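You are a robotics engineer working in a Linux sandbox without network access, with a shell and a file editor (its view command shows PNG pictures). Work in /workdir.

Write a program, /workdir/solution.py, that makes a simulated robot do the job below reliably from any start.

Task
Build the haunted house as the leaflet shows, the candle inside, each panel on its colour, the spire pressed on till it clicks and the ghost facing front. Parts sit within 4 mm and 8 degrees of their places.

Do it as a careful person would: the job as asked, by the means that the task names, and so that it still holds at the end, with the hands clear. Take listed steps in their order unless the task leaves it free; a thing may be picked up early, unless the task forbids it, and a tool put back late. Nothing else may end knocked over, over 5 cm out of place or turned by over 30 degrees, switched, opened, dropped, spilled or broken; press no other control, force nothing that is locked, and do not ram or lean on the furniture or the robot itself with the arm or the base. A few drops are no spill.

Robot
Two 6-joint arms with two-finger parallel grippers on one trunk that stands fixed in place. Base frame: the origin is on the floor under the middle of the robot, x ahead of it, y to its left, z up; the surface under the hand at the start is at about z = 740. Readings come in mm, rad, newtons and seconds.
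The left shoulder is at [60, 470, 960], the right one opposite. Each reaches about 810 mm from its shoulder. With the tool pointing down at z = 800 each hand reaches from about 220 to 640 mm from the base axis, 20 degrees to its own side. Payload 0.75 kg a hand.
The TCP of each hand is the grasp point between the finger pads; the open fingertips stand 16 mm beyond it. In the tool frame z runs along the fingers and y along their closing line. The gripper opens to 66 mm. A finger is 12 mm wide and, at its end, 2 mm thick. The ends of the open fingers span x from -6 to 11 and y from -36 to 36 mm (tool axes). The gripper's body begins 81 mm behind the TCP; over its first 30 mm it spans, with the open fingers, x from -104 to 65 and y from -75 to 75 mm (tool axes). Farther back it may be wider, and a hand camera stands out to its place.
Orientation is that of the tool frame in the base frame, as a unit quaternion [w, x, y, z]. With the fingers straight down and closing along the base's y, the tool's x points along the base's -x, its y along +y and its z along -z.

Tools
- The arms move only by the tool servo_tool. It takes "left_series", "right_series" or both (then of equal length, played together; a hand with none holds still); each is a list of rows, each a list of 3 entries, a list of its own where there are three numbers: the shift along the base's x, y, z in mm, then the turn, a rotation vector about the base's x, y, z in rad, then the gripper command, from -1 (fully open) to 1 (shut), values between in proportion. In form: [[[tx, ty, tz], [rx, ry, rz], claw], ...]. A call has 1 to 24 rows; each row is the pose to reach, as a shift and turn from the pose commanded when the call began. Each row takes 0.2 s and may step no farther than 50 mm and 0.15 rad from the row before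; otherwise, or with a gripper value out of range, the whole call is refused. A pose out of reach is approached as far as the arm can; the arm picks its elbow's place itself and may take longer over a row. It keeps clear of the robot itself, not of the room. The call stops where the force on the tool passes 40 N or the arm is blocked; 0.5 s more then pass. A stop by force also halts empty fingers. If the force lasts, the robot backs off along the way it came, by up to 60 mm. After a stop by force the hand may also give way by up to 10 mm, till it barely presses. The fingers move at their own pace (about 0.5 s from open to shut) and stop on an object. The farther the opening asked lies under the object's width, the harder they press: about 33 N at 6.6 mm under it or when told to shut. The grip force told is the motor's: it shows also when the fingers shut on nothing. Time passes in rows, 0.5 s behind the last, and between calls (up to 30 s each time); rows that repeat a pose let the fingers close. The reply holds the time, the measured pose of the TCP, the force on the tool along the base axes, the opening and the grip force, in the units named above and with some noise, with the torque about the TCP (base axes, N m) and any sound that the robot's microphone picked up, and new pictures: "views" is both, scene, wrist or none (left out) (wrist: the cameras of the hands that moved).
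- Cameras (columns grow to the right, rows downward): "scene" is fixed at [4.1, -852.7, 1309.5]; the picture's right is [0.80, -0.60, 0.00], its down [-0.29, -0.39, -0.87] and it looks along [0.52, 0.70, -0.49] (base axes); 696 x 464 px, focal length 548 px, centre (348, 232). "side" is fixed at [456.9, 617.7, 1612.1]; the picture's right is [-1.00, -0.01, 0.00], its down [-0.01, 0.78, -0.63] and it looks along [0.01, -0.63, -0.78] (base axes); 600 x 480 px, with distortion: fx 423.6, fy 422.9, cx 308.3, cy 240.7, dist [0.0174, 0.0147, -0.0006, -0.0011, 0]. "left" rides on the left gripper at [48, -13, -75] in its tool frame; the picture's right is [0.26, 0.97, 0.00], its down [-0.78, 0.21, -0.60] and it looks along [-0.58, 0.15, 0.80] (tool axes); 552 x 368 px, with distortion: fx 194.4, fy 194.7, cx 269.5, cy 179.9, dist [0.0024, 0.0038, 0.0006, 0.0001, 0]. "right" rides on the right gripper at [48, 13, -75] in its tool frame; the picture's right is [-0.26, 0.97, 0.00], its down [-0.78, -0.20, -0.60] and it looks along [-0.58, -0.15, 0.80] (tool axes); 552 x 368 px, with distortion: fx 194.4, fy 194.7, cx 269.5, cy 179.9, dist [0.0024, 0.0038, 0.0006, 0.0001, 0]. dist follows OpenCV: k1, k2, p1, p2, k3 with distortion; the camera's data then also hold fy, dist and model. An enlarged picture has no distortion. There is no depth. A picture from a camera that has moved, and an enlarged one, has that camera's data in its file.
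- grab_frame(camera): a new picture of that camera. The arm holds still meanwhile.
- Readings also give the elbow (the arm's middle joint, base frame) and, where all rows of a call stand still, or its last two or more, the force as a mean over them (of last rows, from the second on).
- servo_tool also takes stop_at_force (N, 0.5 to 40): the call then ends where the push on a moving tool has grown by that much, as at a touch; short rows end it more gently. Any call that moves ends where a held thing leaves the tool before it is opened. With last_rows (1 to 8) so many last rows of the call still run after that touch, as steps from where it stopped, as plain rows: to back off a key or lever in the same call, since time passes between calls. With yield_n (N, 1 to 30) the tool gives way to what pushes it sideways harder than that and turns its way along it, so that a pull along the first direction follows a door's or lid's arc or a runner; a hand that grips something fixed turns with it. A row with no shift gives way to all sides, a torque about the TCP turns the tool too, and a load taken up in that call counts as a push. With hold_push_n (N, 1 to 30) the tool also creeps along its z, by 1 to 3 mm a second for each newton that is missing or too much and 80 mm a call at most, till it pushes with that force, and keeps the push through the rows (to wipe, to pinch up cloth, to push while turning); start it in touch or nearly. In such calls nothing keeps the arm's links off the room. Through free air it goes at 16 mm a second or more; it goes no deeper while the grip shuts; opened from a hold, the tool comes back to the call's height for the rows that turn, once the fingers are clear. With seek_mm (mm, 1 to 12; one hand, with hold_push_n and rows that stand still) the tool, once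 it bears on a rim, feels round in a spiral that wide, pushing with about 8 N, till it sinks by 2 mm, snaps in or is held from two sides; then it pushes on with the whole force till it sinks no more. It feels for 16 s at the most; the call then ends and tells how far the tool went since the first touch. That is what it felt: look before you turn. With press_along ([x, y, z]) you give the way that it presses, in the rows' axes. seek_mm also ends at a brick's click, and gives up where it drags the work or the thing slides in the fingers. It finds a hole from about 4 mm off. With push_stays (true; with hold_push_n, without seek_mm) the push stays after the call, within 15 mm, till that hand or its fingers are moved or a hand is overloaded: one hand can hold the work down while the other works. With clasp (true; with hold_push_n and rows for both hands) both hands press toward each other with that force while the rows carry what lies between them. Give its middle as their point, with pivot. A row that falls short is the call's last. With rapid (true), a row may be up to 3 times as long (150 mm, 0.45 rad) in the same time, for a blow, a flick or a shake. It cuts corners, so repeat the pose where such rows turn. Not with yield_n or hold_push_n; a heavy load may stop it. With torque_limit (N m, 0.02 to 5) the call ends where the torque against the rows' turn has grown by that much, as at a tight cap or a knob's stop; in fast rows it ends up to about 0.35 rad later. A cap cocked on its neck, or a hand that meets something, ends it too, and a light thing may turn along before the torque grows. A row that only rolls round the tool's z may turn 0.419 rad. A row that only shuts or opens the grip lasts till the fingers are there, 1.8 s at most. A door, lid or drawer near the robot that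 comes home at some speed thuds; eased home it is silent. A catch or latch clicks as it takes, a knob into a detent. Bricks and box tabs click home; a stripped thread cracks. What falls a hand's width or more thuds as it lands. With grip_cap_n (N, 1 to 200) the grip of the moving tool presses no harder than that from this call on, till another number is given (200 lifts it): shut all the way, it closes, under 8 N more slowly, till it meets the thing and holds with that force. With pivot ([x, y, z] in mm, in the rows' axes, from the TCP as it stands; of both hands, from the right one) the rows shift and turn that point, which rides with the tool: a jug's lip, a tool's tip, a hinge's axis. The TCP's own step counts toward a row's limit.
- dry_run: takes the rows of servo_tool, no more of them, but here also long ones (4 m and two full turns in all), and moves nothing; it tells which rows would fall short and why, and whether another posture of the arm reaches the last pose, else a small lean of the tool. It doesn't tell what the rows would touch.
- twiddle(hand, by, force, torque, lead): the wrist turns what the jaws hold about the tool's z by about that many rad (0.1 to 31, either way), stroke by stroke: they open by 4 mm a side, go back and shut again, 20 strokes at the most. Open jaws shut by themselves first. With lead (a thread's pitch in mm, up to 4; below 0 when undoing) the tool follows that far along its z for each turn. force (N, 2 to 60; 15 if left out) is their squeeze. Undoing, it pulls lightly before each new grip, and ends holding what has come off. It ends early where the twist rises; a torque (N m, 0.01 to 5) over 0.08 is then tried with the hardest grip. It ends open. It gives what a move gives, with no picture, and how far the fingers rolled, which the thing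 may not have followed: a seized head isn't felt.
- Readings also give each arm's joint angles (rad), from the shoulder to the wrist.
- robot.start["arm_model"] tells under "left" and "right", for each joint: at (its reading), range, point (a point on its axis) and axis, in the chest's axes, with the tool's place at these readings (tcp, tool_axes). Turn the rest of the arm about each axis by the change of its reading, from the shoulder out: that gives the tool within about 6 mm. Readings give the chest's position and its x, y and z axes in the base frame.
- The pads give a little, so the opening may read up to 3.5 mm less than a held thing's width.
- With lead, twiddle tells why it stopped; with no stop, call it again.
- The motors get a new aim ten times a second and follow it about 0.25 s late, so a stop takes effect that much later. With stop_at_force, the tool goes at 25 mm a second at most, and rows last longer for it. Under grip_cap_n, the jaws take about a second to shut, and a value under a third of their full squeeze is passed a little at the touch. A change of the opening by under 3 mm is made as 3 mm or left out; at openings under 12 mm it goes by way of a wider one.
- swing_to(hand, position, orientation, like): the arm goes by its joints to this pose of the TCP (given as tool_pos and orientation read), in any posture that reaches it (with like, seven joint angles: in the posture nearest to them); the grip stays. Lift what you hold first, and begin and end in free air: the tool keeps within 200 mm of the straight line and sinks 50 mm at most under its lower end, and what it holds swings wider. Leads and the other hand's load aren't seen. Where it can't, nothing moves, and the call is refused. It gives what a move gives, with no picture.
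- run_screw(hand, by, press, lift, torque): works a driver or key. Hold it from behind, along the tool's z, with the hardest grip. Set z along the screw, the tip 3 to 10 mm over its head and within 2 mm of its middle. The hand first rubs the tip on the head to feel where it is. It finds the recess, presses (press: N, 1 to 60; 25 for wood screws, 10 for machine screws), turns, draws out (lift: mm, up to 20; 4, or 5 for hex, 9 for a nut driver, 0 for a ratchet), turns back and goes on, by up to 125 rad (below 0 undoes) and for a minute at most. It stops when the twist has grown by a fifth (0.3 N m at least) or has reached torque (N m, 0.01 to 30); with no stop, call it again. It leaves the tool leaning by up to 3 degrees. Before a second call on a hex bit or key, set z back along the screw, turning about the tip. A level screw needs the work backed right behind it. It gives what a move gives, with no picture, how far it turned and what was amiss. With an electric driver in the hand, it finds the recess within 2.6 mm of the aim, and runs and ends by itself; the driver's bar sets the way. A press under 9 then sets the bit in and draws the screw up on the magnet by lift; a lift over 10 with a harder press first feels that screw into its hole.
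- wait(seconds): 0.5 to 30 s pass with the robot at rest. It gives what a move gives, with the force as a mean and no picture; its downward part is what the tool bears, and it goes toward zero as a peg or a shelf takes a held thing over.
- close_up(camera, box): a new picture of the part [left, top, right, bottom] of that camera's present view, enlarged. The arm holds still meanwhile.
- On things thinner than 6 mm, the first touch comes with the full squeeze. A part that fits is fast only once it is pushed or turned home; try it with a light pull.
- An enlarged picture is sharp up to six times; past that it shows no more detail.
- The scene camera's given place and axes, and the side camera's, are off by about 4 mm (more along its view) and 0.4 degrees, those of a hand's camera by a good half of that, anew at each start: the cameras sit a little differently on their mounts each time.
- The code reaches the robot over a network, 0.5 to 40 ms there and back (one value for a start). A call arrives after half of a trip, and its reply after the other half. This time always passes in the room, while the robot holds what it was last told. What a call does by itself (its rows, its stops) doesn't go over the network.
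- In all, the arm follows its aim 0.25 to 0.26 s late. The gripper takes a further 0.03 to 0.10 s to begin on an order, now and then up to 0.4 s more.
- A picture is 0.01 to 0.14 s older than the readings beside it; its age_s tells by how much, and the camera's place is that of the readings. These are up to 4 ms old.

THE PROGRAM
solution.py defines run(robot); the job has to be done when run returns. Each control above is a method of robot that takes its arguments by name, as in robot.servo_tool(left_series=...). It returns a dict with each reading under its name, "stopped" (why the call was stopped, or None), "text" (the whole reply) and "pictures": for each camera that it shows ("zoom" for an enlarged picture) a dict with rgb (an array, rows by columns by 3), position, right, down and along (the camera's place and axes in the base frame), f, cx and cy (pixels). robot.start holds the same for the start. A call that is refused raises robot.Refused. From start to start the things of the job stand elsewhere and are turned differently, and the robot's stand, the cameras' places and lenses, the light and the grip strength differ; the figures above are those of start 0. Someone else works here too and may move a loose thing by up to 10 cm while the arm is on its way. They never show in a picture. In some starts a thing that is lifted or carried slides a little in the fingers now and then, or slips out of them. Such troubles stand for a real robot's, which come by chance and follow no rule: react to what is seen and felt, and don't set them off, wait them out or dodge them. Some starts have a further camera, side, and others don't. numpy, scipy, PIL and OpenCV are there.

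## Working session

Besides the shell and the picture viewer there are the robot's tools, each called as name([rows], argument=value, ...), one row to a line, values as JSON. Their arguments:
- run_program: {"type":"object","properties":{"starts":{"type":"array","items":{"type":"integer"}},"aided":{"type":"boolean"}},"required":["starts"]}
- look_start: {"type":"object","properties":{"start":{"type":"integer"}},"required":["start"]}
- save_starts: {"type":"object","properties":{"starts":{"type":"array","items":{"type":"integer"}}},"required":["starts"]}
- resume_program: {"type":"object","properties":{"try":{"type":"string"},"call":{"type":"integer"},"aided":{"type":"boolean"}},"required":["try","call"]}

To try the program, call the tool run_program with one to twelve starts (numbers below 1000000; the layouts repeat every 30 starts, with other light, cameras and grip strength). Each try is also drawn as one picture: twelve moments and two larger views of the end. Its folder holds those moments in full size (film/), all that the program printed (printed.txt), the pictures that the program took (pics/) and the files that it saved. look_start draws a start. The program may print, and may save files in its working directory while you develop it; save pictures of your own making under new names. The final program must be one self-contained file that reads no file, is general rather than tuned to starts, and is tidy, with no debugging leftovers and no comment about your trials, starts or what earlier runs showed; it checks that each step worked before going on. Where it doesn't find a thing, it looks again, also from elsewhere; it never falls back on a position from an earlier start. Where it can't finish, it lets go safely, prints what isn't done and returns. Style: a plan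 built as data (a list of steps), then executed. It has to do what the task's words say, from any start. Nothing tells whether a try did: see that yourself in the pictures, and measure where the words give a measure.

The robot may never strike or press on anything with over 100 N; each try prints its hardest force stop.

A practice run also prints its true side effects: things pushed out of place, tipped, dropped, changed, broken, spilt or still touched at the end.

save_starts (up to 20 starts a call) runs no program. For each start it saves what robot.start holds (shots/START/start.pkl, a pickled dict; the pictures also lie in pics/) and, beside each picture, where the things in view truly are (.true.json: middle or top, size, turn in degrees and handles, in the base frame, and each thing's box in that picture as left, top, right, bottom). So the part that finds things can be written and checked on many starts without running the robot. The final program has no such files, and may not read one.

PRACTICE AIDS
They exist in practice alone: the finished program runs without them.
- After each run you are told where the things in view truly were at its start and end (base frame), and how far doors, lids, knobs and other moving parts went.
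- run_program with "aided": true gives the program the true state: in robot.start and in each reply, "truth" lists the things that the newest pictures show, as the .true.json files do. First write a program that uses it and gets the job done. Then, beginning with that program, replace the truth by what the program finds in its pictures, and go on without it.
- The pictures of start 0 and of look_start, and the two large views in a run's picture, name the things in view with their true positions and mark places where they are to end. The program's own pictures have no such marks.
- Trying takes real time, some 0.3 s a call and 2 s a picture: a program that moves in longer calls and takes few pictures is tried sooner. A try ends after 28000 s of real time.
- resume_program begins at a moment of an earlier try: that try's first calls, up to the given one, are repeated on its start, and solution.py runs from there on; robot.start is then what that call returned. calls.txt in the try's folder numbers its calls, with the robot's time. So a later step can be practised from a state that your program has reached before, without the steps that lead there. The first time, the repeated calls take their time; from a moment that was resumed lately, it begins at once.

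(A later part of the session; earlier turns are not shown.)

```bash
cd /workdir && cat src/g_find.py
```

```text
# ---------------------------------------------------------------- finding

def light_and_tint(colours):
    light = colours.mean(-1)
    return light, colours - light[..., None]


class Template:
    """How some parts, taken as one body, look from all round: spots on them with their colours, and a halo."""

    INNER, HALO = 90, 36
    WAYS = np.array([tool_axes(2.39996 * k, np.arccos(1 - (k + 0.5) / 60)) for k in range(120)])

    def __init__(self, parts):
        self.parts, self.model = parts, parts[0][1]
        corners = np.concatenate([apply(T, model.corners) for T, model in parts])
        self.middle = (corners.min(0) + corners.max(0)) / 2
        self.radius = np.linalg.norm(corners - self.middle, axis=1).max()
        solids = [solid for _, model in parts for solid in model.solids]
        self.colours, numbers = np.unique([solid.colour for solid in solids], axis=0, return_inverse=True)
        self.numbers = dict(zip(map(id, solids), numbers.ravel()))

    @functools.lru_cache(None)
    def seen_along(self, way):
        axes, random = self.WAYS[way], np.random.default_rng(0)
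        rim = 6 + 0.1 * self.radius
        ticks, pitch = np.linspace(-1, 1, 48, retstep=True)
        plane = np.stack(np.meshgrid(ticks, ticks), -1).reshape(-1, 2) @ axes[:, :2].T * (self.radius + 1.5 * rim)
        eye, aloft = -500 * axes[:, 2], pose(5000 * UP - self.middle)
        rays = unit(plane - eye)
        depth, solids, _, _ = cast(eye + 5000 * UP, rays, [(None, aloft @ T, model) for T, model in self.parts])
        hits = np.flatnonzero(solids)
        numbers = np.array([self.numbers[solid] for solid in solids[hits]])
        chosen = np.resize(np.argsort(random.exponential(size=len(hits)) * np.sqrt(np.bincount(numbers)[numbers])), self.INNER)
        away = cv2.distanceTransform((solids == 0).reshape(48, 48).astype(np.uint8), cv2.DIST_L2, 3).ravel()
        halo = np.argsort(np.abs(away * pitch * (self.radius + 1.5 * rim) - rim) + 3 * random.random(len(away)))[:self.HALO]
        return self.middle + np.r_[eye + (rays * depth[:, None])[hits[chosen]], plane[halo]], numbers[chosen]

    def spots(self, views):
        """For each view of the body its spots, then its halo, and the numbers of the spots' colours."""
        sights = np.einsum('ni,nij->nj', views[:, :3, :3] @ self.middle + views[:, :3, 3], views[:, :3, :3])
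        ways, which = np.unique((sights @ self.WAYS[:, :, 2].T).argmax(1), return_inverse=True)
        return [np.array(column)[which] for column in zip(*map(self.seen_along, ways))]


def search_step(model):
    return max(5.0, model.radius / 9)


class Palette:
    """A picture's colours, balanced on the table, for searching things in it."""

    def __init__(self, picture, camera, scenery):
        self.picture, self.camera, self.maps = picture, camera, {}
        width, height = picture.size
        grid = np.stack(np.meshgrid(np.arange(1.5, width + 2, 4), np.arange(1.5, height + 2, 4)), -1)
        rays = picture.rays(grid.reshape(-1, 2)) @ camera[:3, :3].T
        depth, solids, _, _ = cast(camera[:3, 3], rays, scenery)
        spots = camera[:3, 3] + rays * depth[:, None]
        self.depth = cv2.erode(np.where(solids, depth, 1e4).reshape(grid.shape[:2]), np.ones((2, 2)))
        colours = cv2.GaussianBlur(picture.log, (0, 0), 0.8) - log_colour(TABLE).astype(np.float32)
        bare = (solids == 0) & (spots[:, 0] > 260) & (spots[:, 0] < 640) & (np.abs(spots[:, 1]) < 560)
        light, tint = light_and_tint(sample(cv2.blur(colours, (3, 3)), grid).reshape(-1, 3)[thinned(bare, 900)])
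        if len(light) > 100:
            likely = (light > np.percentile(light, 85) - 0.35) * np.exp(-(tint ** 2).sum(1) / 0.15 ** 2)
            kin = (np.linalg.norm(tint[:, None] - tint, axis=-1) < 0.02) * likely
            table = kin[kin.sum(1).argmax()] > 0
            picture.arm.balance = np.median(light[table]) + np.median(tint[table], axis=0)
        light, self.tint = light_and_tint(colours - picture.arm.balance.astype(np.float32))
        off_tint = (self.tint ** 2).sum(-1)
        table = np.exp(-0.5 * (off_tint / 0.025 ** 2 + (light / 0.3) ** 2))
        self.light = light - cv2.GaussianBlur(light * table, (0, 0), 22) / (cv2.GaussianBlur(table, (0, 0), 22) + 0.005)
        self.no_table = 1 - np.exp(-0.5 * (off_tint / 0.04 ** 2 + (self.light / np.where(self.light > 0, 0.11, 0.4)) ** 2))

    def likeness(self, colour):
        """For each pixel, from 0 to 1, how well it shows this colour."""
        if tuple(colour) not in self.maps:
            light, tint = light_and_tint(colour - log_colour(TABLE))
            off_tint = ((self.tint - tint) ** 2).sum(-1) / (0.045 + 0.25 * norm(tint)) ** 2
            off_light = ((self.light - light) / np.where(self.light > light, 0.3, 0.55)) ** 2
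            self.maps[tuple(colour)] = (np.exp(-0.5 * (off_tint + off_light)) * self.no_table).astype(np.float32)
        return self.maps[tuple(colour)]

    def lookup(self, seen):
        """The rows and columns of points in the camera's frame, and how far behind them the known things lie."""
        pixels = np.rint(self.picture.pixels(seen.astype(np.float32)))
        inside = self.picture.holds(pixels, 0)
        columns, rows = np.moveaxis((pixels * inside[..., None]).astype(int), -1, 0)
        return rows, columns, inside * self.depth[rows // 4, columns // 4] - np.linalg.norm(seen, axis=-1)

    def scores(self, template, poses):
        """How well the template's colours show at each pose, and end at its outline."""
        views = inverse(self.camera) @ poses
        points, numbers = template.spots(views)
        rows, columns, behind = self.lookup(points @ views[:, :3, :3].transpose(0, 2, 1) + views[:, None, :3, 3])
        maps, n = np.array([self.likeness(colour) for colour in template.colours]), template.INNER
        inner = ((behind[:, :n] > -8) * (maps[numbers, rows[:, :n], columns[:, :n]] - 0.15)).mean(1)
        halo, bare, at = behind[:, n:] > -40, behind[:, n:] > 3000, (rows[:, n:], columns[:, n:])
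        outer = ((halo * np.maximum(maps.max(0)[at], 0.6 * bare * self.no_table[at])).sum(1) + 1) / (halo.sum(1) + 2)
        return inner - outer * min(1.0, 45 / template.radius)

    def sightings(self, template, places, rest, most=5):
        """The likeliest poses of a thing that rests in this way on one of these places, with their scores."""
        model = template.model
        step, random = search_step(model), np.random.default_rng(3)
        likeness = cv2.GaussianBlur(np.max([self.likeness(colour) for colour in template.colours], axis=0), (0, 0), 3)
        rows, columns, behind = self.lookup(apply(inverse(self.camera), places + apply(rest, model.middle)))
        chosen = places[thinned((behind > -8) * likeness[rows, columns] > 0.12, 1500)]
        if not len(chosen):
            return []
        turns = model.turns if rest[2, 2] > 0.99 else 1
        yaws = np.arange(0, 360 / turns, 18) if turns else [0]
        trials = np.concatenate([flat_poses(chosen, np.full(len(chosen), yaw * DEG)) @ rest for yaw in yaws])
        scores = np.concatenate([self.scores(template, trials[k:k + 2000]) for k in range(0, len(trials), 2000)])
        found = []
        while len(found) < 2 * most and scores.max() > -0.15:
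            T = trials[scores.argmax()]
            apart = np.linalg.norm(trials[:, :3, 3] - T[:3, 3], axis=1) / model.radius
            scores[apart + np.linalg.norm(trials[:, :3, :3] - T[:3, :3], axis=(1, 2)) / 2 < 0.9] = -1
            for size in (0.7, 0.4, 0.2, 0.1):
                noise = random.normal(size=(80, 3)) * size * (np.arange(80) > 0)[:, None]
                middle = apply(T, model.middle)
                nearby = flat_poses(middle + noise * [step, step, 0], noise[:, 2] * 15 * DEG) @ pose(-middle) @ T
                rated = self.scores(template, nearby)
                T = nearby[rated.argmax()]
            found.append((rated.max(), T))
        found.sort(key=lambda entry: -entry[0])
        return [(score, T) for k, (score, T) in enumerate(found)
                if not any(norm((T - other)[:3, 3]) < 0.4 * model.radius and np.allclose(T[:3, :3], other[:3, :3], atol=0.4)
                           for _, other in found[:k])][:most]


def patch(middle, length, width):
    return np.array([(middle[0] + i * length, middle[1] + j * width, BOARD_Z) for i in (-1, 0, 1) for j in (-1, 0, 1)])


def landmarks(thing, T=None):
    """Some points of a thing, for judging how well it shows."""
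    model = thing.model
    points = model.cloud[thinned(model.cloud[:, 2] >= min(0, model.high[2]) - 0.5, 24)]
    return apply(thing.pose if T is None else T, points)


def around(points, margin):
    return (points + margin * np.r_[np.eye(3), -np.eye(3)][:, None]).reshape(-1, 3)


def support(thing):
    """The thing on the table that this one rides on, or else itself."""
    return support(thing.holder) if isinstance(thing.holder, Thing) else thing


def away_from(seen):
    """A bias against lines of sight that have been used."""
    return lambda sights: sum((4 * np.exp(2 * (sights @ sight - 1)) for sight in seen), np.zeros(len(sights)))


STILL, NUDGED = np.zeros(6), spread(0.8, 0.05, 0.02, 0.4)


class Finder:
    """Calibrates the arms on the base, and finds things and finds them again."""

    OVERVIEWS = [(400, 370), (560, 360), (380, 130), (580, 140), (470, 520), (320, 400)]

    def __init__(self, scene, mover):
        self.scene, self.mover = scene, mover
        self.overviews, self.postures = [], {arm: [] for arm in scene.arms}

    def survey(self):
        scene = self.scene
        for arm in scene.arms:
            arm.get_in_step()
        for arm in scene.arms:
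            self.mover.park(scene.other(arm))
            self.calibrate(arm)
            for x, y in self.OVERVIEWS[:3]:
                self.overview(arm, (x, y * arm.flank))
        for thing in scene.things.values():
            if not thing.found and thing.holder is None:
                self.search(thing)
        corners = np.concatenate([apply(thing.pose, thing.model.corners) for thing in scene.present()])
        scene.floor, scene.front, scene.back = TABLE_Z, corners[:, 0].min(), corners[:, 0].max() + 10
        self.overviews = []

    def calibrate(self, arm):
        """Looks at the base from six unlike postures, which tells how the joints truly stand."""
        base, seen = self.scene.things['base'], 0
        for distance, slope in [(480, 60), (330, 45), (330, 65), (380, 35), (300, 50), (330, 50)] * 2:
            points = landmarks(base) if base.found else patch((460, 0), 150, 150)
            if seen < 6 and self.look_from_elsewhere(arm, points, distance, slope=slope, through=[base]):
                picture = self.scene.picture(arm, points + 0.3 * (points - points.mean(0)) if seen else None)
                seen += base.found and self.track(picture, base, STILL) or self.identify(picture, base)
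        if seen < 4:
            raise Trouble(f'the {arm.side} camera does not find the base')

    def look_from_elsewhere(self, arm, points, distance, **wishes):
        there = self.mover.watch(arm, points, distance, unlike=self.postures[arm][-8:], **wishes)
        self.postures[arm].append(arm.q)
        return there

    def overview(self, arm, middle):
        if self.look_from_elsewhere(arm, patch(middle, 150, 220), 470, slope=60, through=self.scene.present()):
            picture = self.scene.picture(arm, patch(middle, 190, 270))
            hands = [entry for entry in self.scene.scenery(arm) if entry[0] in self.scene.arms]
            self.overviews.append((picture, picture.pose, hands))

    def viewer(self, point):
        """The empty hand that is best placed to look at a point."""
        return max(self.scene.arms, key=lambda arm: arm.flank * point[1] - 1000 * bool(arm.held))

    def places(self, thing, near):
        """Points where a thing may rest: on the table, or on top of a board if it may have fallen there."""
        step = search_step(thing.model)
        places = np.stack(np.meshgrid(np.arange(*TABLE_X, step), np.arange(*TABLE_Y, step), [TABLE_Z]), -1).reshape(-1, 3)
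        for board in map(self.scene.things.get, ['base', *RACKED]) if thing.home else ():
            top = board.model.solids[0]
            places[(np.abs(apply(inverse(board.pose), places) - top.middle) < top.half)[:, :2].all(1), 2] = board.pose[2, 3]
        return places if near is None else places[np.linalg.norm(places[:, :2] - near[:2], axis=1) < 170]

    def sightings(self, palette, thing, near=None):
        """Where a thing may be by its colours: its scores, holders and poses."""
        scene, model, template = self.scene, thing.model, Template(self.scene.parts(thing))
        space = Space([(other.pose, other.model) for other in scene.present(scene.family(thing))], 0)
        found = [(palette.scores(template, host.pose @ spot[None])[0] + 0.3, host, host.pose @ spot)
                 for host, spot in thing.haunts.items() if host.found]
        for rest in model.rests if thing.home or thing.name == 'ghost' else model.rests[:1]:
            found += [(score, None, T) for score, T in palette.sightings(template, self.places(thing, near), rest)
                      if space.clearance([(T, model)], 0) > -7][:3]
        return [entry for entry in found if entry[0] > -0.05]

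    def identify(self, picture, thing, near=None):
        """Finds a thing in a picture by its colours and then by its outline; True if it is there."""
        scene = self.scene
        palette = Palette(picture, picture.pose, scene.scenery(picture.arm, scene.family(thing)))
        before, fits = (thing.holder, thing.local, thing.placed), []
        for score, holder, T in self.sightings(palette, thing, near):
            local = T if holder is None else inverse(holder.pose) @ T
            thing.put(holder, local, spread(6, 0.5, 1, 7))
            fit = scene.fit(picture, thing, laden=True)
            if fit.sound() and fit.share > 0.6:
                fits.append((fit.share + 0.5 * score, holder, local, fit))
        if not fits:
            thing.put(*before[:2], spread(2, 0.5, 1, 2))
            thing.placed = before[2]
            return False
        _, holder, local, fit = max(fits, key=lambda entry: entry[0])
        thing.put(holder, local, IN_RACK * 2 if holder else spread(60, 0.3, 0.2 + 2 * (local[2, 2] < 0.99), 30))
        scene.take(picture, thing, fit)
        self.track(picture, thing, STILL)
        return True

    def confirm(self, arm, thing):
        """Whether a thing that was just found also shows along another line of sight; if not, it is forgotten."""
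        seen = [self.sight(arm, thing)]
        for slope in (40, 55):
            if self.mover.watch(arm, landmarks(thing), 180 + thing.model.radius, slope=slope, bias=away_from(seen)):
                if self.track(self.scene.picture(arm, around(landmarks(thing), 45)), thing, NUDGED, (1, 4)):
                    return True
                seen.append(self.sight(arm, thing))
        thing.placed = len(seen) == 1
        return thing.placed

    def sight(self, arm, thing):
        return unit(apply(thing.pose, thing.model.middle) - (arm.pose @ arm.eye)[:3, 3])

    def search(self, thing, near=None):
        """Follows up the likeliest sightings in the overviews with a close look, and takes more of them when they run out."""
        scene, tried, hints, read = self.scene, [], [], 0
        thing.placed = False
        flanks = (1, -1) if near is None or near[1] > 0 else (-1, 1)
        places = [(x, y * flank) for x, y in self.OVERVIEWS[3:] + self.OVERVIEWS[:3] for flank in flanks]
        places = places if near is None else [near] * 3 + sorted(places, key=lambda place: norm(near[:2] - place))[:6]
        while True:
            for picture, camera, hands in self.overviews[read:]:
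                known = [(other, other.pose, other.model) for other in scene.present()]
                hints += self.sightings(Palette(picture, camera, hands + known), thing)
            read = len(self.overviews)
            hints = [hint for hint in hints if sum(norm(hint[2][:3, 3] - spot) < 45 for spot in tried) < 1 + (hint[0] > 0.3)]
            if hints and len(tried) < 4 + read:
                T = max(hints, key=lambda hint: hint[0])[2]
                tried.append(T[:3, 3])
                arm, points = self.viewer(T[:3, 3]), landmarks(thing, T)
                if self.look_from_elsewhere(arm, points, 200 + thing.model.radius, slope=45):
                    if self.identify(scene.picture(arm, around(points, 45)), thing, T[:3, 3]) and self.confirm(arm, thing):
                        return True
            elif places:
                place = places.pop(0)
                self.overview(self.viewer(place), place)
            else:
                return False

    def find_again(self, thing):
        """Looks for a thing, and first for what it rides on, where it was last and then farther round."""
        if support(thing) is not thing and not self.find_again(support(thing)):
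            return False
        place = apply(thing.pose, thing.model.middle)
        arm = self.viewer(place)
        self.mover.park(self.scene.other(arm))
        for slope in (50, 35) if thing.placed else ():
            if self.look_from_elsewhere(arm, landmarks(thing), 220 + thing.model.radius, slope=slope):
                picture = self.scene.picture(arm, around(landmarks(thing), 100))
                if self.track(picture, thing, NUDGED if thing.holder is None else IN_RACK) or self.identify(picture, thing, place):
                    break
        else:
            self.overviews = []
            if not self.search(thing, place if place[2] > 0.5 * TABLE_Z else None):
                return False
        thing.missed = False
        return True

    def track(self, picture, thing, doubt, scales=(1, 4, 10)):
        """Measures a thing that may have shifted by about this much, or by a good deal more if that fits better."""
        scene, belief, needed = self.scene, self.scene.belief, 0.0
        before, best = belief.cover, (None, belief.cover)
        for scale in scales if doubt.any() else (1,):
            belief.cover = before.copy()
            thing.loosen(scale * doubt)
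            fit = scene.fit(picture, thing)
            if fit.sound(expected=scale <= 1) and fit.share > needed:
                best, needed = (fit, belief.cover), fit.share + 0.15
            needed = max(needed, 0.8)
            if needed > 1:
                break
        fit, belief.cover = best
        if fit:
            scene.take(picture, thing, fit)
            if thing.name == 'ghost' and not thing.model.turns:
                self.find_face(picture, thing)
        return bool(fit)

    def find_face(self, picture, ghost):
        """Tries the ghost's turns for one at which dark eyes and mouth show with white above and below."""
        yaws = np.arange(0, 360, 3) * DEG
        poses = ghost.pose @ flat_poses(np.zeros((len(yaws), 3)), yaws)
        spots = np.array([[apply(T, FACE + height * UP) for height in (0, -5, 5)] for T in poses])
        rays = spots - picture.pose[:3, 3]
        depth = cast(picture.pose[:3, 3], unit(rays).reshape(-1, 3), self.scene.scenery(picture.arm, [ghost]))[0]
        pixels = picture.pixels(apply(inverse(picture.pose), spots))
        shown = ((depth.reshape(rays.shape[:-1]) > np.linalg.norm(rays, axis=-1)) & picture.holds(pixels)).all(1)
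        shown &= np.einsum('nij,kj,nki->nk', poses[:, :3, :3], unit(FACE * [1, 1, 0]), unit(rays[:, 0])) < -0.35
        light = sample(cv2.GaussianBlur(picture.log, (0, 0), 1.2), pixels).mean(-1)
        dark = np.clip(light[:, 1:].min(1) - light[:, 0], 0, 1.5)
        best = (shown * (dark - 0.35)).sum(1).argmax()
        if (dark[best][shown[best]] > 0.45).sum() >= max(2, shown[best].sum()):
            ghost.model = ghost_model(True)
            ghost.put(ghost.holder, ghost.local @ flat_pose(0, 0, 0, yaws[best]), spread(1, 0.5, 1, 1))
            self.scene.belief.loosen(ghost.span, np.diag(spread(0, 0, 0, 4) ** 2))
            self.track(picture, ghost, STILL)
```

```bash
cd /workdir && ls && wc -l src/*.py && ls runs | tail -15
```

```text
dev
pics
runs
shots
solution.py
src
src_bak1
src_bak2
src_bak3
src_bak4
src_bak5
src_bak6
src_bak7
start0
v
   244 src/a_math.py
   207 src/b_models.py
   371 src/c_world.py
   254 src/d_see.py
   120 src/e_scene.py
   187 src/f_move.py
   351 src/g_find.py
   287 src/h_route.py
   315 src/i_handle.py
   237 src/j_build.py
    39 src/z_plan.py
  2612 total
029_start145
030_start140
031_start144
032_start149
032_start150
032_start151
032_start152
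032_start153
032_start154
032_start155
032_start156
032_start157
032_start158
032_start159
032_start160
```

```bash
cd /workdir && cat src/i_handle.py
```

```text
# ---------------------------------------------------------------- handling

GRIPPED = np.array([1.0, 0.7, 1.0, 1.5 * DEG, 2 * DEG, 1.5 * DEG])
SLID = np.array([1.0, 0.15, 1.0, 0.4 * DEG, 2 * DEG, 0.4 * DEG])
SET_DOWN, WOBBLED = spread(1.5, 1.5, 1.5, 2), spread(0.8, 0.05, 0.3, 0.4)


def frame_of(holder):
    return np.eye(4) if holder is None else holder.pose


def has_slid(arm):
    slide = to_twist(pose(-PAD) @ arm.held.local @ inverse(arm.grip) @ pose(PAD))
    return norm(slide[:3]) > 6 or abs(slide[4]) > 6 * DEG


class Handler:
    """Picks things up, passes them on and puts them down, and watches how that goes."""

    def __init__(self, scene, mover, finder):
        self.scene, self.mover, self.finder = scene, mover, finder
        self.vantages = {thing: [] for thing in scene.things.values()}
        self.refusals = {thing: 0 for thing in scene.things.values()}

    # looking

    def look_at(self, arm, thing, doubt, scales=(1, 4, 10)):
        """Measures a thing and what it rides on; True if it is there."""
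        picture = self.scene.picture(arm, around(landmarks(thing), 40))
        if support(thing) is not thing:
            self.finder.track(picture, support(thing), NUDGED, (1, 4))
        return self.finder.track(picture, thing, doubt, scales)

    def look_in_hand(self, arm, doubt=SLID):
        """Measures the held thing; unless it shows where it was gripped, the other hand looks too."""
        if not self.finder.track(self.scene.picture(arm), arm.held, doubt, (1, 4)) or has_slid(arm):
            self.look_from_aside(arm, doubt)
        self.check_grip(arm)

    def look_from_aside(self, arm, doubt):
        """Measures the held thing with the other hand's camera, across the fingers; True if it shows."""
        other, across, seen = self.scene.other(arm), arm.pose[:3, 1], []
        for slope in (25, 45):
            if self.mover.watch(other, landmarks(arm.held), 220, slope=slope,
                                bias=lambda sights: away_from(seen)(sights) - 3 * (sights @ across) ** 2):
                if self.look_at(other, arm.held, doubt):
                    return True
            seen.append(self.finder.sight(other, arm.held))
        return False

    def check_grip(self, arm):
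        """Calls for a new route if the held thing has slid far in the fingers."""
        if has_slid(arm):
            arm.grip = arm.held.local
            raise Trouble(f'the {arm.held.name} has slid in the fingers')

    def post_observer(self, arm, points, stages):
        """Brings the other hand to where it sees these points from the side, clear of the arm's coming poses."""
        other = self.scene.other(arm)
        coming = [limb for T in stages for limb in self.mover.laden(arm, arm.posture(T))]
        sight = unit((points.mean(0) - (stages[0] @ arm.eye)[:3, 3]) * [1, 1, 0])
        if not self.mover.watch(other, points, 230, slope=35, bias=lambda sights: 1.5 * (sights @ sight) ** 2,
                                obstacles=coming, unlike=self.vantages[arm.held]):
            self.mover.park(other)
        self.vantages[arm.held].append(other.q)

    # taking

    def reach(self, arm, thing, grasp, gape):
        """Brings the open hand round a thing, looking at it on the way there."""
        def goal(distance):
            return backed(thing.pose @ grasp.pose, distance)

        def look(share):
            if in_air:
                self.look_at(arm, thing, STILL)
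            elif not self.look_at(arm, thing, share * (NUDGED if thing.holder is None else WOBBLED)):
                raise Lost(thing)

        in_air = thing.holder in self.scene.arms
        arm.fingers(grasp.width + gape)
        space = self.mover.space_for(arm)
        distance = STANDOFF
        for farther in np.linspace(STANDOFF, 110, 5)[1:]:
            q = arm.posture(goal(farther))
            room = space.clearance(arm.body(q), 20) if np.isfinite(arm.chain.strain(q)) else 0
            if room < 6:
                break
            if room >= 20 and farther > 70:
                distance = farther
        self.mover.travel(arm, arm.posture(goal(distance)), alone=in_air)
        if distance > STANDOFF:
            look(1)
            arm.glide(goal(STANDOFF), 14)
        look(1)
        miss = np.zeros(3)
        for tolerance in (2.5, 3.5, 4.5) if thing.model.turns > 1 else (2.2, 2.8, 3.5):
            arm.glide(goal(22), 7)
            look(0.25)
            for distance in (10, 0):
                arm.glide(pose(np.clip(miss / 3, -2, 2)) @ goal(distance), 5)
            L('reach miss', (inverse(arm.pose) @ goal(0))[:3, 3], gap(arm.pose, goal(0))[3:] / DEG)
            miss = apply(goal(0), PAD) - apply(arm.pose, PAD)
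            if norm(miss) < tolerance:
                return
            arm.glide(goal(STANDOFF), 10)
        raise Trouble(f'the fingers do not get round the {thing.name}')

    def grip(self, arm, thing, grasp):
        """Shuts the fingers, which centre the thing and square it to their pads."""
        off = to_twist(pose(-PAD) @ inverse(arm.pose) @ thing.pose @ grasp.pose @ pose(PAD)) * [1, 0, 1, 0, 1, 0]
        arm.fingers(0, 5)
        L('grip', arm.opening, off * [1, 1, 1, 57, 57, 57])
        if not max(grasp.width - 5.5, 1.5) < arm.opening < grasp.width + 1.5:
            raise Lost(thing)
        thing.put(arm, pose(PAD) @ from_twist(off) @ pose(-PAD) @ inverse(grasp.pose), GRIPPED)
        arm.held, arm.held_width, arm.grip = thing, arm.opening, thing.local

    def seize(self, thing, hold):
        """Gets a grip on a thing, or else draws the open hand back."""
        arm = hold.arm
        thing.count_as(hold.start)
        if thing.holder not in self.scene.arms:
            self.mover.make_way(arm, [arm.posture(backed(thing.pose @ hold.grasp.pose, d)) for d in (0, STANDOFF, 110)])
        try:
            self.reach(arm, thing, hold.grasp, hold.gape)
            self.grip(arm, thing, hold.grasp)
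        except Trouble:
            if norm(arm.pose[:3, 3] - (thing.pose @ hold.grasp.pose)[:3, 3]) < STANDOFF - 10:
                self.withdraw(arm, hold.grasp.width + hold.gape)
            raise

    def take(self, thing, hold):
        """Lifts a thing, or leaves it where it is if it sticks."""
        arm, thing.home = hold.arm, (thing.holder, thing.local)
        self.seize(thing, hold)
        start = arm.pose
        arm.glide(raised(start, LIFT), 5, free=False)
        L('lifted', gap(start, arm.pose)[:3], arm.force)
        if arm.pose[2, 3] < start[2, 3] + LIFT - 8:
            arm.glide(start, 5, free=False)
            thing.put(*thing.home, SET_DOWN)
            self.let_go(arm)
            raise Lost(thing)
        self.look_in_hand(arm)

    def withdraw(self, arm, opening):
        arm.fingers(opening, 4)
        for distance in (STANDOFF, STANDOFF / 2):
            path = arm.line(backed(arm.pose, distance), 8)
            if path:
                arm.follow(path)
                break

    def let_go(self, arm):
        """Takes the load off the arm, opens the fingers and draws them back."""
        arm.held = None
        arm.follow([arm.q], free=False)
        self.withdraw(arm, arm.held_width + 2 + GAPE)

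    def pass_on(self, thing, first, second):
        giver, taker = first.arm, second.arm
        meeting = giver.posture(first.end @ inverse(thing.local))
        self.mover.make_way(giver, [meeting])
        self.mover.travel(giver, meeting)
        if not self.look_from_aside(giver, SLID) and not self.look_at(giver, thing, SLID):
            raise Trouble(f'the {thing.name} does not show in the hand')
        self.check_grip(giver)
        self.seize(thing, Hold(taker, second.grasp, thing.pose @ inverse(first.end) @ second.start, second.end))
        self.let_go(giver)
        self.look_in_hand(taker, SLID / 4)

    # putting

    def look_at_seat(self, arm, marks, points):
        """Measures the held thing, and the things that mark its seat, with both cameras."""
        thing, seen = arm.held, set()
        for viewer in (self.scene.other(arm), arm):
            picture = self.scene.picture(viewer, None if viewer is arm else around(points, 45))
            for target in marks + [thing]:
                doubt = SLID if target is thing else NUDGED if target is marks[0] else NUDGED / 3
                if self.finder.track(picture, target, doubt * (target not in seen), (1, 4, 10) if target is thing else (1, 4)):
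                    seen.add(target)
        if marks and not seen.intersection(marks):
            raise Lost(marks[0])
        if thing not in seen:
            raise Trouble(f'the {thing.name} does not show in the hand')
        self.check_grip(arm)

    def lower(self, arm, host, spot, entry):
        """Puts the held thing down on a spot, given in the host's frame; it enters there by some depth.

        If it keeps meeting the rim, the aim goes round the spot.
        """
        thing = arm.held
        foot = np.array([0, 0, thing.model.low[2]])

        def seat():
            count = self.refusals[thing]
            return frame_of(host) @ pose(1.3 * (count > 1) * rot_z(2.4 * count)[:, 0]) @ spot

        def goal(height):
            return raised(seat(), height) @ inverse(thing.local)

        marks = [part for part in self.scene.family(host) if part is host
                 or Space([(part.pose, part.model)], 0).clearance([(seat(), thing.model)], 2) < 2] if host else []
        points = np.r_[landmarks(thing, raised(seat(), entry + 5)),
                       apply(seat(), foot + entry * UP) + 14 * np.r_[np.eye(3)[:2], -np.eye(3)[:2]]]
        self.post_observer(arm, points, [goal(entry + 5), goal(entry + HOVER + 20), goal(0), backed(goal(0), STANDOFF)])
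        self.mover.travel(arm, arm.posture(goal(entry + HOVER)))
        self.look_at_seat(arm, marks, points)
        miss = np.zeros(3)
        for tolerance in np.linspace(1.1, 1.9, 5) + 2 * (entry == 0):
            aim = pose(np.clip(miss / 5, -1, 1) * [1, 1, 0])
            for height in (16, 10, 6, 3):
                arm.glide(aim @ goal(entry + height), 3.5)
                if height == 10:
                    self.look_at_seat(arm, marks, points)
                miss = apply(seat(), foot) - apply(thing.pose, foot)
                L('miss', height, miss + entry * UP, gap(thing.pose, seat())[3:] / DEG)
            if norm(miss[:2]) < tolerance:
                if self.descend(arm, goal, entry) and self.is_down(arm, seat(), entry):
                    self.refusals[thing] = 0
                    return
                self.refusals[thing] += 1
                miss = 2 * (apply(seat(), foot) - apply(thing.pose, foot)) * (self.refusals[thing] < 2)
            arm.glide(raised(arm.pose, (goal(entry + HOVER) - arm.pose)[2, 3]), 6, free=False)
        raise Trouble(f'the {thing.name} does not go in')

    def descend(self, arm, goal, entry):
        """Goes down in stages while the thing follows; True if it got all the way."""
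        for height in [*np.arange(entry - 10, 6, -16), 0]:
            arm.glide(goal(height), 3.5, free=False)
            for push in (3, 6, 10):
                L('   at', height, 'left', gap(goal(height), arm.pose)[:3], arm.force)
                if arm.pose[2, 3] - goal(height)[2, 3] < (3.5 if height else 0.2 * push + arm.held.model.snap):
                    break
                arm.glide(goal(height - 1), 3.5, free=False, push=-push * UP)
            if arm.pose[2, 3] - goal(height)[2, 3] > (5 if height else 4 + arm.held.model.snap):
                return False
        return True

    def is_down(self, arm, seat, entry):
        """Whether the held thing may be let go: all its foot is in the hole, or it stands over its foot."""
        model = arm.held.model
        self.look_at(self.scene.other(arm), arm.held, SLID)
        L('is down', gap(seat, arm.held.pose) * [1, 1, 1, 57, 57, 57])
        off = inverse(seat) @ arm.held.pose
        foot = apply(off, model.foot)
        steady = norm((apply(off, model.middle) - foot.mean(0))[:2]) < 0.6 * model.foot[:, 0].max()
        return foot[:, 2].max() - model.low[2] < np.clip(entry - 1.5, 4.5, 11.5) and bool(entry or steady)

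    def press(self, arm, most):
        """Presses the held thing down until it clicks, or until the force is up to so many newtons."""
        for push in range(12, most, 3):
            if not arm.clicked and arm.force[2] < most:
                arm.follow([arm.q], free=False, push=-push * UP, rest=3)
                L('press', push, arm.pose[:3, 3], arm.force, arm.clicked)
        return arm.clicked

    def press_again(self, thing, hold):
        host, spot, hold.arm.clicked = thing.holder, thing.local, False
        self.seize(thing, hold)
        thing.fast = self.press(hold.arm, 28)
        self.leave(hold.arm, host, spot)

    def put(self, arm, host, spot, entry):
        thing, arm.clicked = arm.held, False
        self.lower(arm, host, spot, entry)
        thing.fast = bool(entry and thing.model.snap) and self.press(arm, 22)
        self.leave(arm, host, spot)

    def leave(self, arm, host, spot):
        """Lets go of the held thing, and sees whether it stays on its spot."""
        thing = arm.held
        thing.put(host, spot, SET_DOWN)
        if host:
            thing.haunts[host] = spot
        self.let_go(arm)
        if not self.look_at(self.scene.other(arm), thing, SET_DOWN, (0, 2, 5)):
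            raise Lost(thing)
        self.look_at(arm, thing, STILL)

    def lay_down(self, arm):
        """Lets go of the held thing just above a free part of the table."""
        thing, space = arm.held, self.mover.space_for(arm)
        others = Space([(other.pose, other.model) for other in self.scene.present([thing])], 0)
        for x, y, tilt in itertools.product(range(int(self.scene.front) + 130, 600, 40), range(150, 560, 40), (0, 0.6)):
            tool = pose((x, arm.flank * y, 0), tool_axes(0, tilt))
            tool = raised(tool, TABLE_Z + 3 - apply(tool @ thing.local, thing.model.corners)[:, 2].min())
            q = arm.posture(tool)
            if (np.isfinite(arm.chain.strain(q)) and others.clearance([(tool @ thing.local, thing.model)], 40) >= 40
                    and space.clearance(arm.body(q), 5) >= 5 and self.mover.go(arm, q)):
                thing.hand_to(None, SET_DOWN)
                thing.missed = True
                return self.let_go(arm)
        raise Trouble(f'there is no room to put the {thing.name} down')

    def tow(self, host, handle, hold, move):
        """Slides a host by a part that sits in it."""
        arm, seat = hold.arm, handle.local
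        self.mover.park(self.scene.other(arm))
        self.seize(handle, hold)
        start, shift = handle.pose, (move @ handle.pose - handle.pose)[:3, 3]
        try:
            arm.glide(towing(handle, move) @ arm.pose, 6, free=False, push=6 * unit(shift) - 2 * UP, rest=3)
        finally:
            done = (handle.pose - start)[:3, 3] * [1, 1, 0]
            turn = yaw_of(move) * norm(done) / norm(shift)
            host.put(None, flat_pose(*(start[:3, 3] + done), turn) @ pose(-start[:3, 3]) @ host.pose, spread(4, 0.3, 0.2, 4))
            handle.put(host, seat, SET_DOWN / 2)
            L('towed', shift, done, turn / DEG, arm.force)
            self.let_go(arm)
```

```bash
cd /workdir && cat src/j_build.py src/z_plan.py
```

```text
# ---------------------------------------------------------------- the job

SHIFT_ALLOWED, TURN_ALLOWED, TRIES = 3.2, 6.5 * DEG, 12


@dataclass
class Step:
    action: str
    part: str
    seat: tuple = None      # x, y, z and the turn in degrees, in the base's frame
    handle: str = None      # the part by which a board is slid
    leash: float = 0.0      # how far it may be slid


class Builder:
    """Carries out the steps of a plan."""

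    def __init__(self, robot, plan):
        self.scene = scene = Scene(robot)
        self.mover, self.router = Mover(scene), Router(scene)
        self.finder = Finder(scene, self.mover)
        self.handler = Handler(scene, self.mover, self.finder)
        self.base = scene.things['base']
        self.seats = {scene.things[step.part]: flat_pose(*step.seat[:3], step.seat[3] * DEG) for step in plan if step.seat}

    def persist(self, attempt, failure):
        """Repeats an attempt until it tells that all is well; a held thing that keeps giving trouble is taken anew."""
        troubles = 0
        for _ in range(TRIES):
            try:
                for arm in self.scene.arms:
                    if troubles > 3 and arm.held and len(arm.held.model.leans) > 1:
                        troubles = 0
                        self.put_away(arm)
                if attempt():
                    return
            except Trouble as trouble:
                print(f'{trouble}; trying again')
                L('TROUBLE', trouble)
                troubles += 1
                if trouble.thing:
                    trouble.thing.missed = True
        raise Stuck(failure)

    def locate(self, *things):
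        for thing in things:
            thing.missed &= thing.holder not in self.scene.arms
            if (thing.missed or not thing.found) and not (self.finder.find_again(thing) or self.finder.find_again(thing)):
                raise Stuck(f'the {thing.name} is nowhere to be seen')

    def seated(self, thing):
        """Whether a part has been seen to sit in its place."""
        if not thing.found or thing.missed or thing.holder in self.scene.arms or thing.model.snap and not thing.fast:
            return False
        local, model = inverse(self.base.pose) @ thing.pose, thing.model
        turn = min(norm(gap(T, self.seats[thing])[3:]) for T in model.alike(local, 180))
        return norm(apply(local, model.middle) - apply(self.seats[thing], model.middle)) < SHIFT_ALLOWED and turn < TURN_ALLOWED

    def open_jobs(self):
        return [(thing, seat) for thing, seat in self.seats.items() if thing.found and not self.seated(thing)]

    # moving parts

    def plan_route(self, thing, ends, shunned, **wishes):
        for gape in (GAPE, NARROW_GAPE):
            holds, cost = self.router.route(thing, ends, shunned, gape, **wishes)
            L('route', thing.name, round(cost, 1), gape, [(hold.arm.side, hold.end[:3, 3].round(), apply(hold.grasp.pose, PAD).round()) for hold in holds])
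            if np.isfinite(cost):
                return holds
        raise NoWay(thing)

    def pick_up(self, thing, hold, shunned):
        if thing.holder not in self.scene.arms:
            shunned.append(hold)
            self.handler.take(thing, hold)

    def set_down(self, arm, T):
        """Stands the held thing on the lawn or on the table."""
        host = self.base if T[2, 3] + arm.held.model.low[2] > BOARD_Z else None
        self.handler.put(arm, host, inverse(frame_of(host)) @ T, 0)

    def carry(self, thing, shunned):
        """Takes a part to its seat, or to where it is set down on its way there."""
        before, model = self.base.pose, thing.model
        if model.snap and thing.holder is self.base and norm(thing.local[:3, 3] - self.seats[thing][:3, 3]) < 2 * model.snap:
            return self.handler.press_again(thing, self.router.hold_to_press(thing))
        try:
            holds = self.plan_route(thing, [before @ self.seats[thing]], shunned)
        except NoWay:
            if model.stands:
                return self.stand_aside(thing, shunned, towards=(before @ self.seats[thing])[:3, 3])
            if thing.holder in self.scene.arms:
                return self.put_back(thing)
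            raise
        self.pick_up(thing, holds[0], shunned)
        if thing.name == 'ghost' and not model.turns:
            return self.show_face(holds[0].arm, shunned)
        if len(holds) > 1 and model.stands:
            return self.set_down(holds[0].arm, holds[0].end)
        if len(holds) > 1:
            shunned.append(holds[1])
            self.handler.pass_on(thing, *holds)
        self.handler.put(holds[-1].arm, self.base, inverse(before) @ holds[-1].end, model.entry)

    def stand_aside(self, thing, shunned, spots=None, towards=None):
        """Stands a thing on one of these spots, or else on a free one where it has not been."""
        been = [thing.pose] + [hold.start for hold in shunned]
        spots = spots or [T for T in self.router.free_spots(thing) if all(norm((T - other)[:3, 3]) > 35 for other in been)]
        holds = self.plan_route(thing, spots, shunned, direct=True, towards=towards)
        self.pick_up(thing, holds[0], shunned)
        self.set_down(holds[0].arm, holds[0].end)

    def put_back(self, thing):
        """Takes the held thing back to where it came from, or to any free place for its like in that rack."""
        host, spot = thing.home
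        places = [place for name, place in RACKED.get(host and host.name, {}).items()
                  if np.allclose(self.scene.things[name].model.high, thing.model.high)
                  and all(norm(part.local[:3, 3] - place) > 10 for part in self.scene.family(host)[1:])]
        before = frame_of(host)
        holds = self.plan_route(thing, [before @ T for T in [*map(pose, places)] or [spot]], [])
        if len(holds) > 1:
            self.handler.pass_on(thing, *holds)
        self.handler.put(holds[-1].arm, host, inverse(before) @ holds[-1].end, 0 if host is None else min(thing.model.entry, 14))

    # the ghost's face

    def look_for_face(self, ghost):
        """Looks at the standing ghost from more sides."""
        arm, seen = self.finder.viewer(ghost.pose[:3, 3]), []
        while len(seen) < 3 and not ghost.model.turns and ghost.pose[2, 2] > 0.9:
            if self.mover.watch(arm, landmarks(ghost), 190, slope=28, bias=away_from(seen)):
                self.handler.look_at(arm, ghost, NUDGED)
            seen.append(self.finder.sight(arm, ghost))

    def show_face(self, arm, shunned):
        """Shows the held ghost to the other hand, and stands it elsewhere if its face stays hidden."""
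        ghost, other, front = arm.held, self.scene.other(arm), tool_axes(-65 * arm.flank * DEG, 100 * DEG)[:, 2]
        for swing in (0, 35, -35):
            axes, space = tool_axes((swing - 65 * arm.flank) * DEG, 60 * DEG), self.scene.space()
            postures = [arm.posture(pose((400, arm.flank * y, z), axes)) for y, z in ((90, 980), (90, 1060), (90, 1130), (250, 980))]
            postures = [q for q in postures if np.isfinite(arm.chain.strain(q)) and space.clearance(self.mover.laden(arm, q), 40) >= 40]
            if postures and not ghost.model.turns:
                self.mover.make_way(arm, postures[:1])
                if self.mover.go(arm, postures[0]) and self.mover.watch(other, landmarks(ghost), 190, slope=20,
                                                                        bias=lambda sights: 5 * (1 + sights @ front)):
                    self.handler.look_at(other, ghost, SLID)
        if not ghost.model.turns:
            self.stand_aside(ghost, shunned, towards=self.base.pose[:3, 3])

    # the steps

    def survey(self, step):
        self.finder.survey()

    def install(self, step):
        """Puts a part in its place; while the hands find no way there, they slide the base by the step's handle."""
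        thing, shunned, refusals = self.scene.things[step.part], [], itertools.count()

        def attempt():
            self.locate(self.base, thing)
            if thing.name == 'ghost' and thing.holder not in self.scene.arms:
                self.look_for_face(thing)
            try:
                if not self.seated(thing):
                    self.carry(thing, shunned)
            except NoWay:
                if step.handle and thing.holder not in self.scene.arms and next(refusals) % 2:
                    self.slide(Step('slide', 'base', handle=step.handle, leash=step.leash), needed=True)
                raise
            return self.seated(thing)

        self.persist(attempt, f'the {thing.name} is not in its place')

    def slide(self, step, needed=False):
        """Slides a board to where the hands reach better, if that is needed or worth it; the pumpkin makes room."""
        host, handle, pumpkin = (self.scene.things[name] for name in (step.part, step.handle, 'pumpkin'))
        home, moves, shunned, spots = host.pose, [], [], []

        def attempt():
            self.locate(host, handle, pumpkin)
            if pumpkin.holder in self.scene.arms:
                self.stand_aside(pumpkin, shunned, spots)
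            if len(moves) > 2:
                return True
            worth = -np.inf if needed and not moves else 8
            move = self.router.best_tow(self.open_jobs(), host, handle, home, step.leash, [pumpkin], worth)
            if move is None:
                return True
            L('tow', gap(host.pose, move @ host.pose) * [1, 1, 1, 57, 57, 57])
            swept = Space([(between(host.pose, move @ host.pose, share), host.model) for share in (0.35, 0.7, 1)], 0)
            if pumpkin.holder is not host and swept.clearance([(pumpkin.pose, pumpkin.model)], 8) < 8:
                spots[:] = self.router.spots_to_wait(pumpkin, self.seats, move, swept)
                self.stand_aside(pumpkin, shunned, spots)
            moves.append(move)
            self.handler.tow(host, handle, *self.router.tow_hold(host, handle, move))
            host.missed = True
            return False

        self.persist(attempt, f'the {host.name} cannot be slid')

    def inspect(self, step):
        """Looks the house over from both sides, and puts back what is not in its place."""
        points, shares = np.concatenate([landmarks(part) for part in self.seats]), {}
        for arm in self.scene.arms:
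            self.mover.park(self.scene.other(arm))
            for slope in (25, 50):
                if self.finder.look_from_elsewhere(arm, points, 330, slope=slope, through=self.scene.present()):
                    picture = self.scene.picture(arm, around(points, 20))
                    self.finder.track(picture, self.base, NUDGED)
                    for part in self.seats:
                        fit = self.scene.fit(picture, part)
                        if fit.edges and len(fit.edges) > 40:
                            shares[part] = max(shares.get(part, 0), fit.share + 10 / len(fit.edges))
        L('INSPECT', {part.name: round(float(share), 2) for part, share in shares.items()})
        for part in self.seats:
            part.missed = shares.get(part, 1) < 0.75
            self.install(Step('install', part.name))

    def put_away(self, arm):
        """Stands the held thing somewhere or puts it back, or else lays it on the table."""
        for _ in range(2):
            with contextlib.suppress(Trouble):
                if arm.held:
                    self.stand_aside(arm.held, []) if arm.held.model.stands else self.put_back(arm.held)
        if arm.held:
            self.handler.lay_down(arm)

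    def rest(self):
        """Puts down what the hands hold, and takes them clear."""
        for arm, action in itertools.product(self.scene.arms, (self.put_away, self.mover.park)):
            try:
                if arm.held or action != self.put_away:
                    action(arm)
            except (Trouble, self.scene.robot.Refused) as trouble:
                print(trouble)


PLAN = [
    Step('survey', 'base'),
    Step('install', 'candle', (0, 40, -14, 0)),
    Step('slide', 'base', handle='candle', leash=180),
    Step('install', 'post 1', (-50, -10, 0, 0)),
    Step('install', 'post 2', (50, -10, 0, 0)),
    Step('install', 'post 3', (-50, 90, 0, 0)),
    Step('install', 'post 4', (50, 90, 0, 0)),
    Step('slide', 'panel rack', handle='purple panel', leash=44),
    Step('install', 'yellow panel', (-50, 40, 0, 90)),
    Step('install', 'green panel', (0, 90, 0, 0)),
    Step('install', 'orange panel', (0, -10, 0, 0)),
    Step('install', 'purple panel', (50, 40, 0, 90)),
    Step('install', 'ceiling', (0, 40, 100, 0)),
    Step('install', 'roof', (0, 40, 106, 0)),
    Step('install', 'spire', (0, 40, 176, 0)),
    Step('install', 'pumpkin', (-50, -56, 0, 0)),
    Step('install', 'ghost', (106, -25.6, 0, 0)),
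    Step('install', 'tree', (-108, 40, 0, 0), handle='ghost', leash=80),
    Step('install', 'fence 1', (-85, -95, 0, 0), handle='ghost', leash=80),
    Step('install', 'fence 2', (85, -95, 0, 0), handle='ghost', leash=80),
    Step('inspect', 'base'),
]


def run(robot):
    builder = Builder(robot, PLAN)
    for number, step in enumerate(PLAN):
        try:
            L('=====', step.action, step.part, builder)
            getattr(builder, step.action)(step)
        except (Stuck, Trouble, robot.Refused) as trouble:
            print(f'Stopped: {trouble}. Not done:', ', '.join(f'{left.action} {left.part}' for left in PLAN[number:]))
            break
    else:
        print('The haunted house is built.')
    builder.rest()
```

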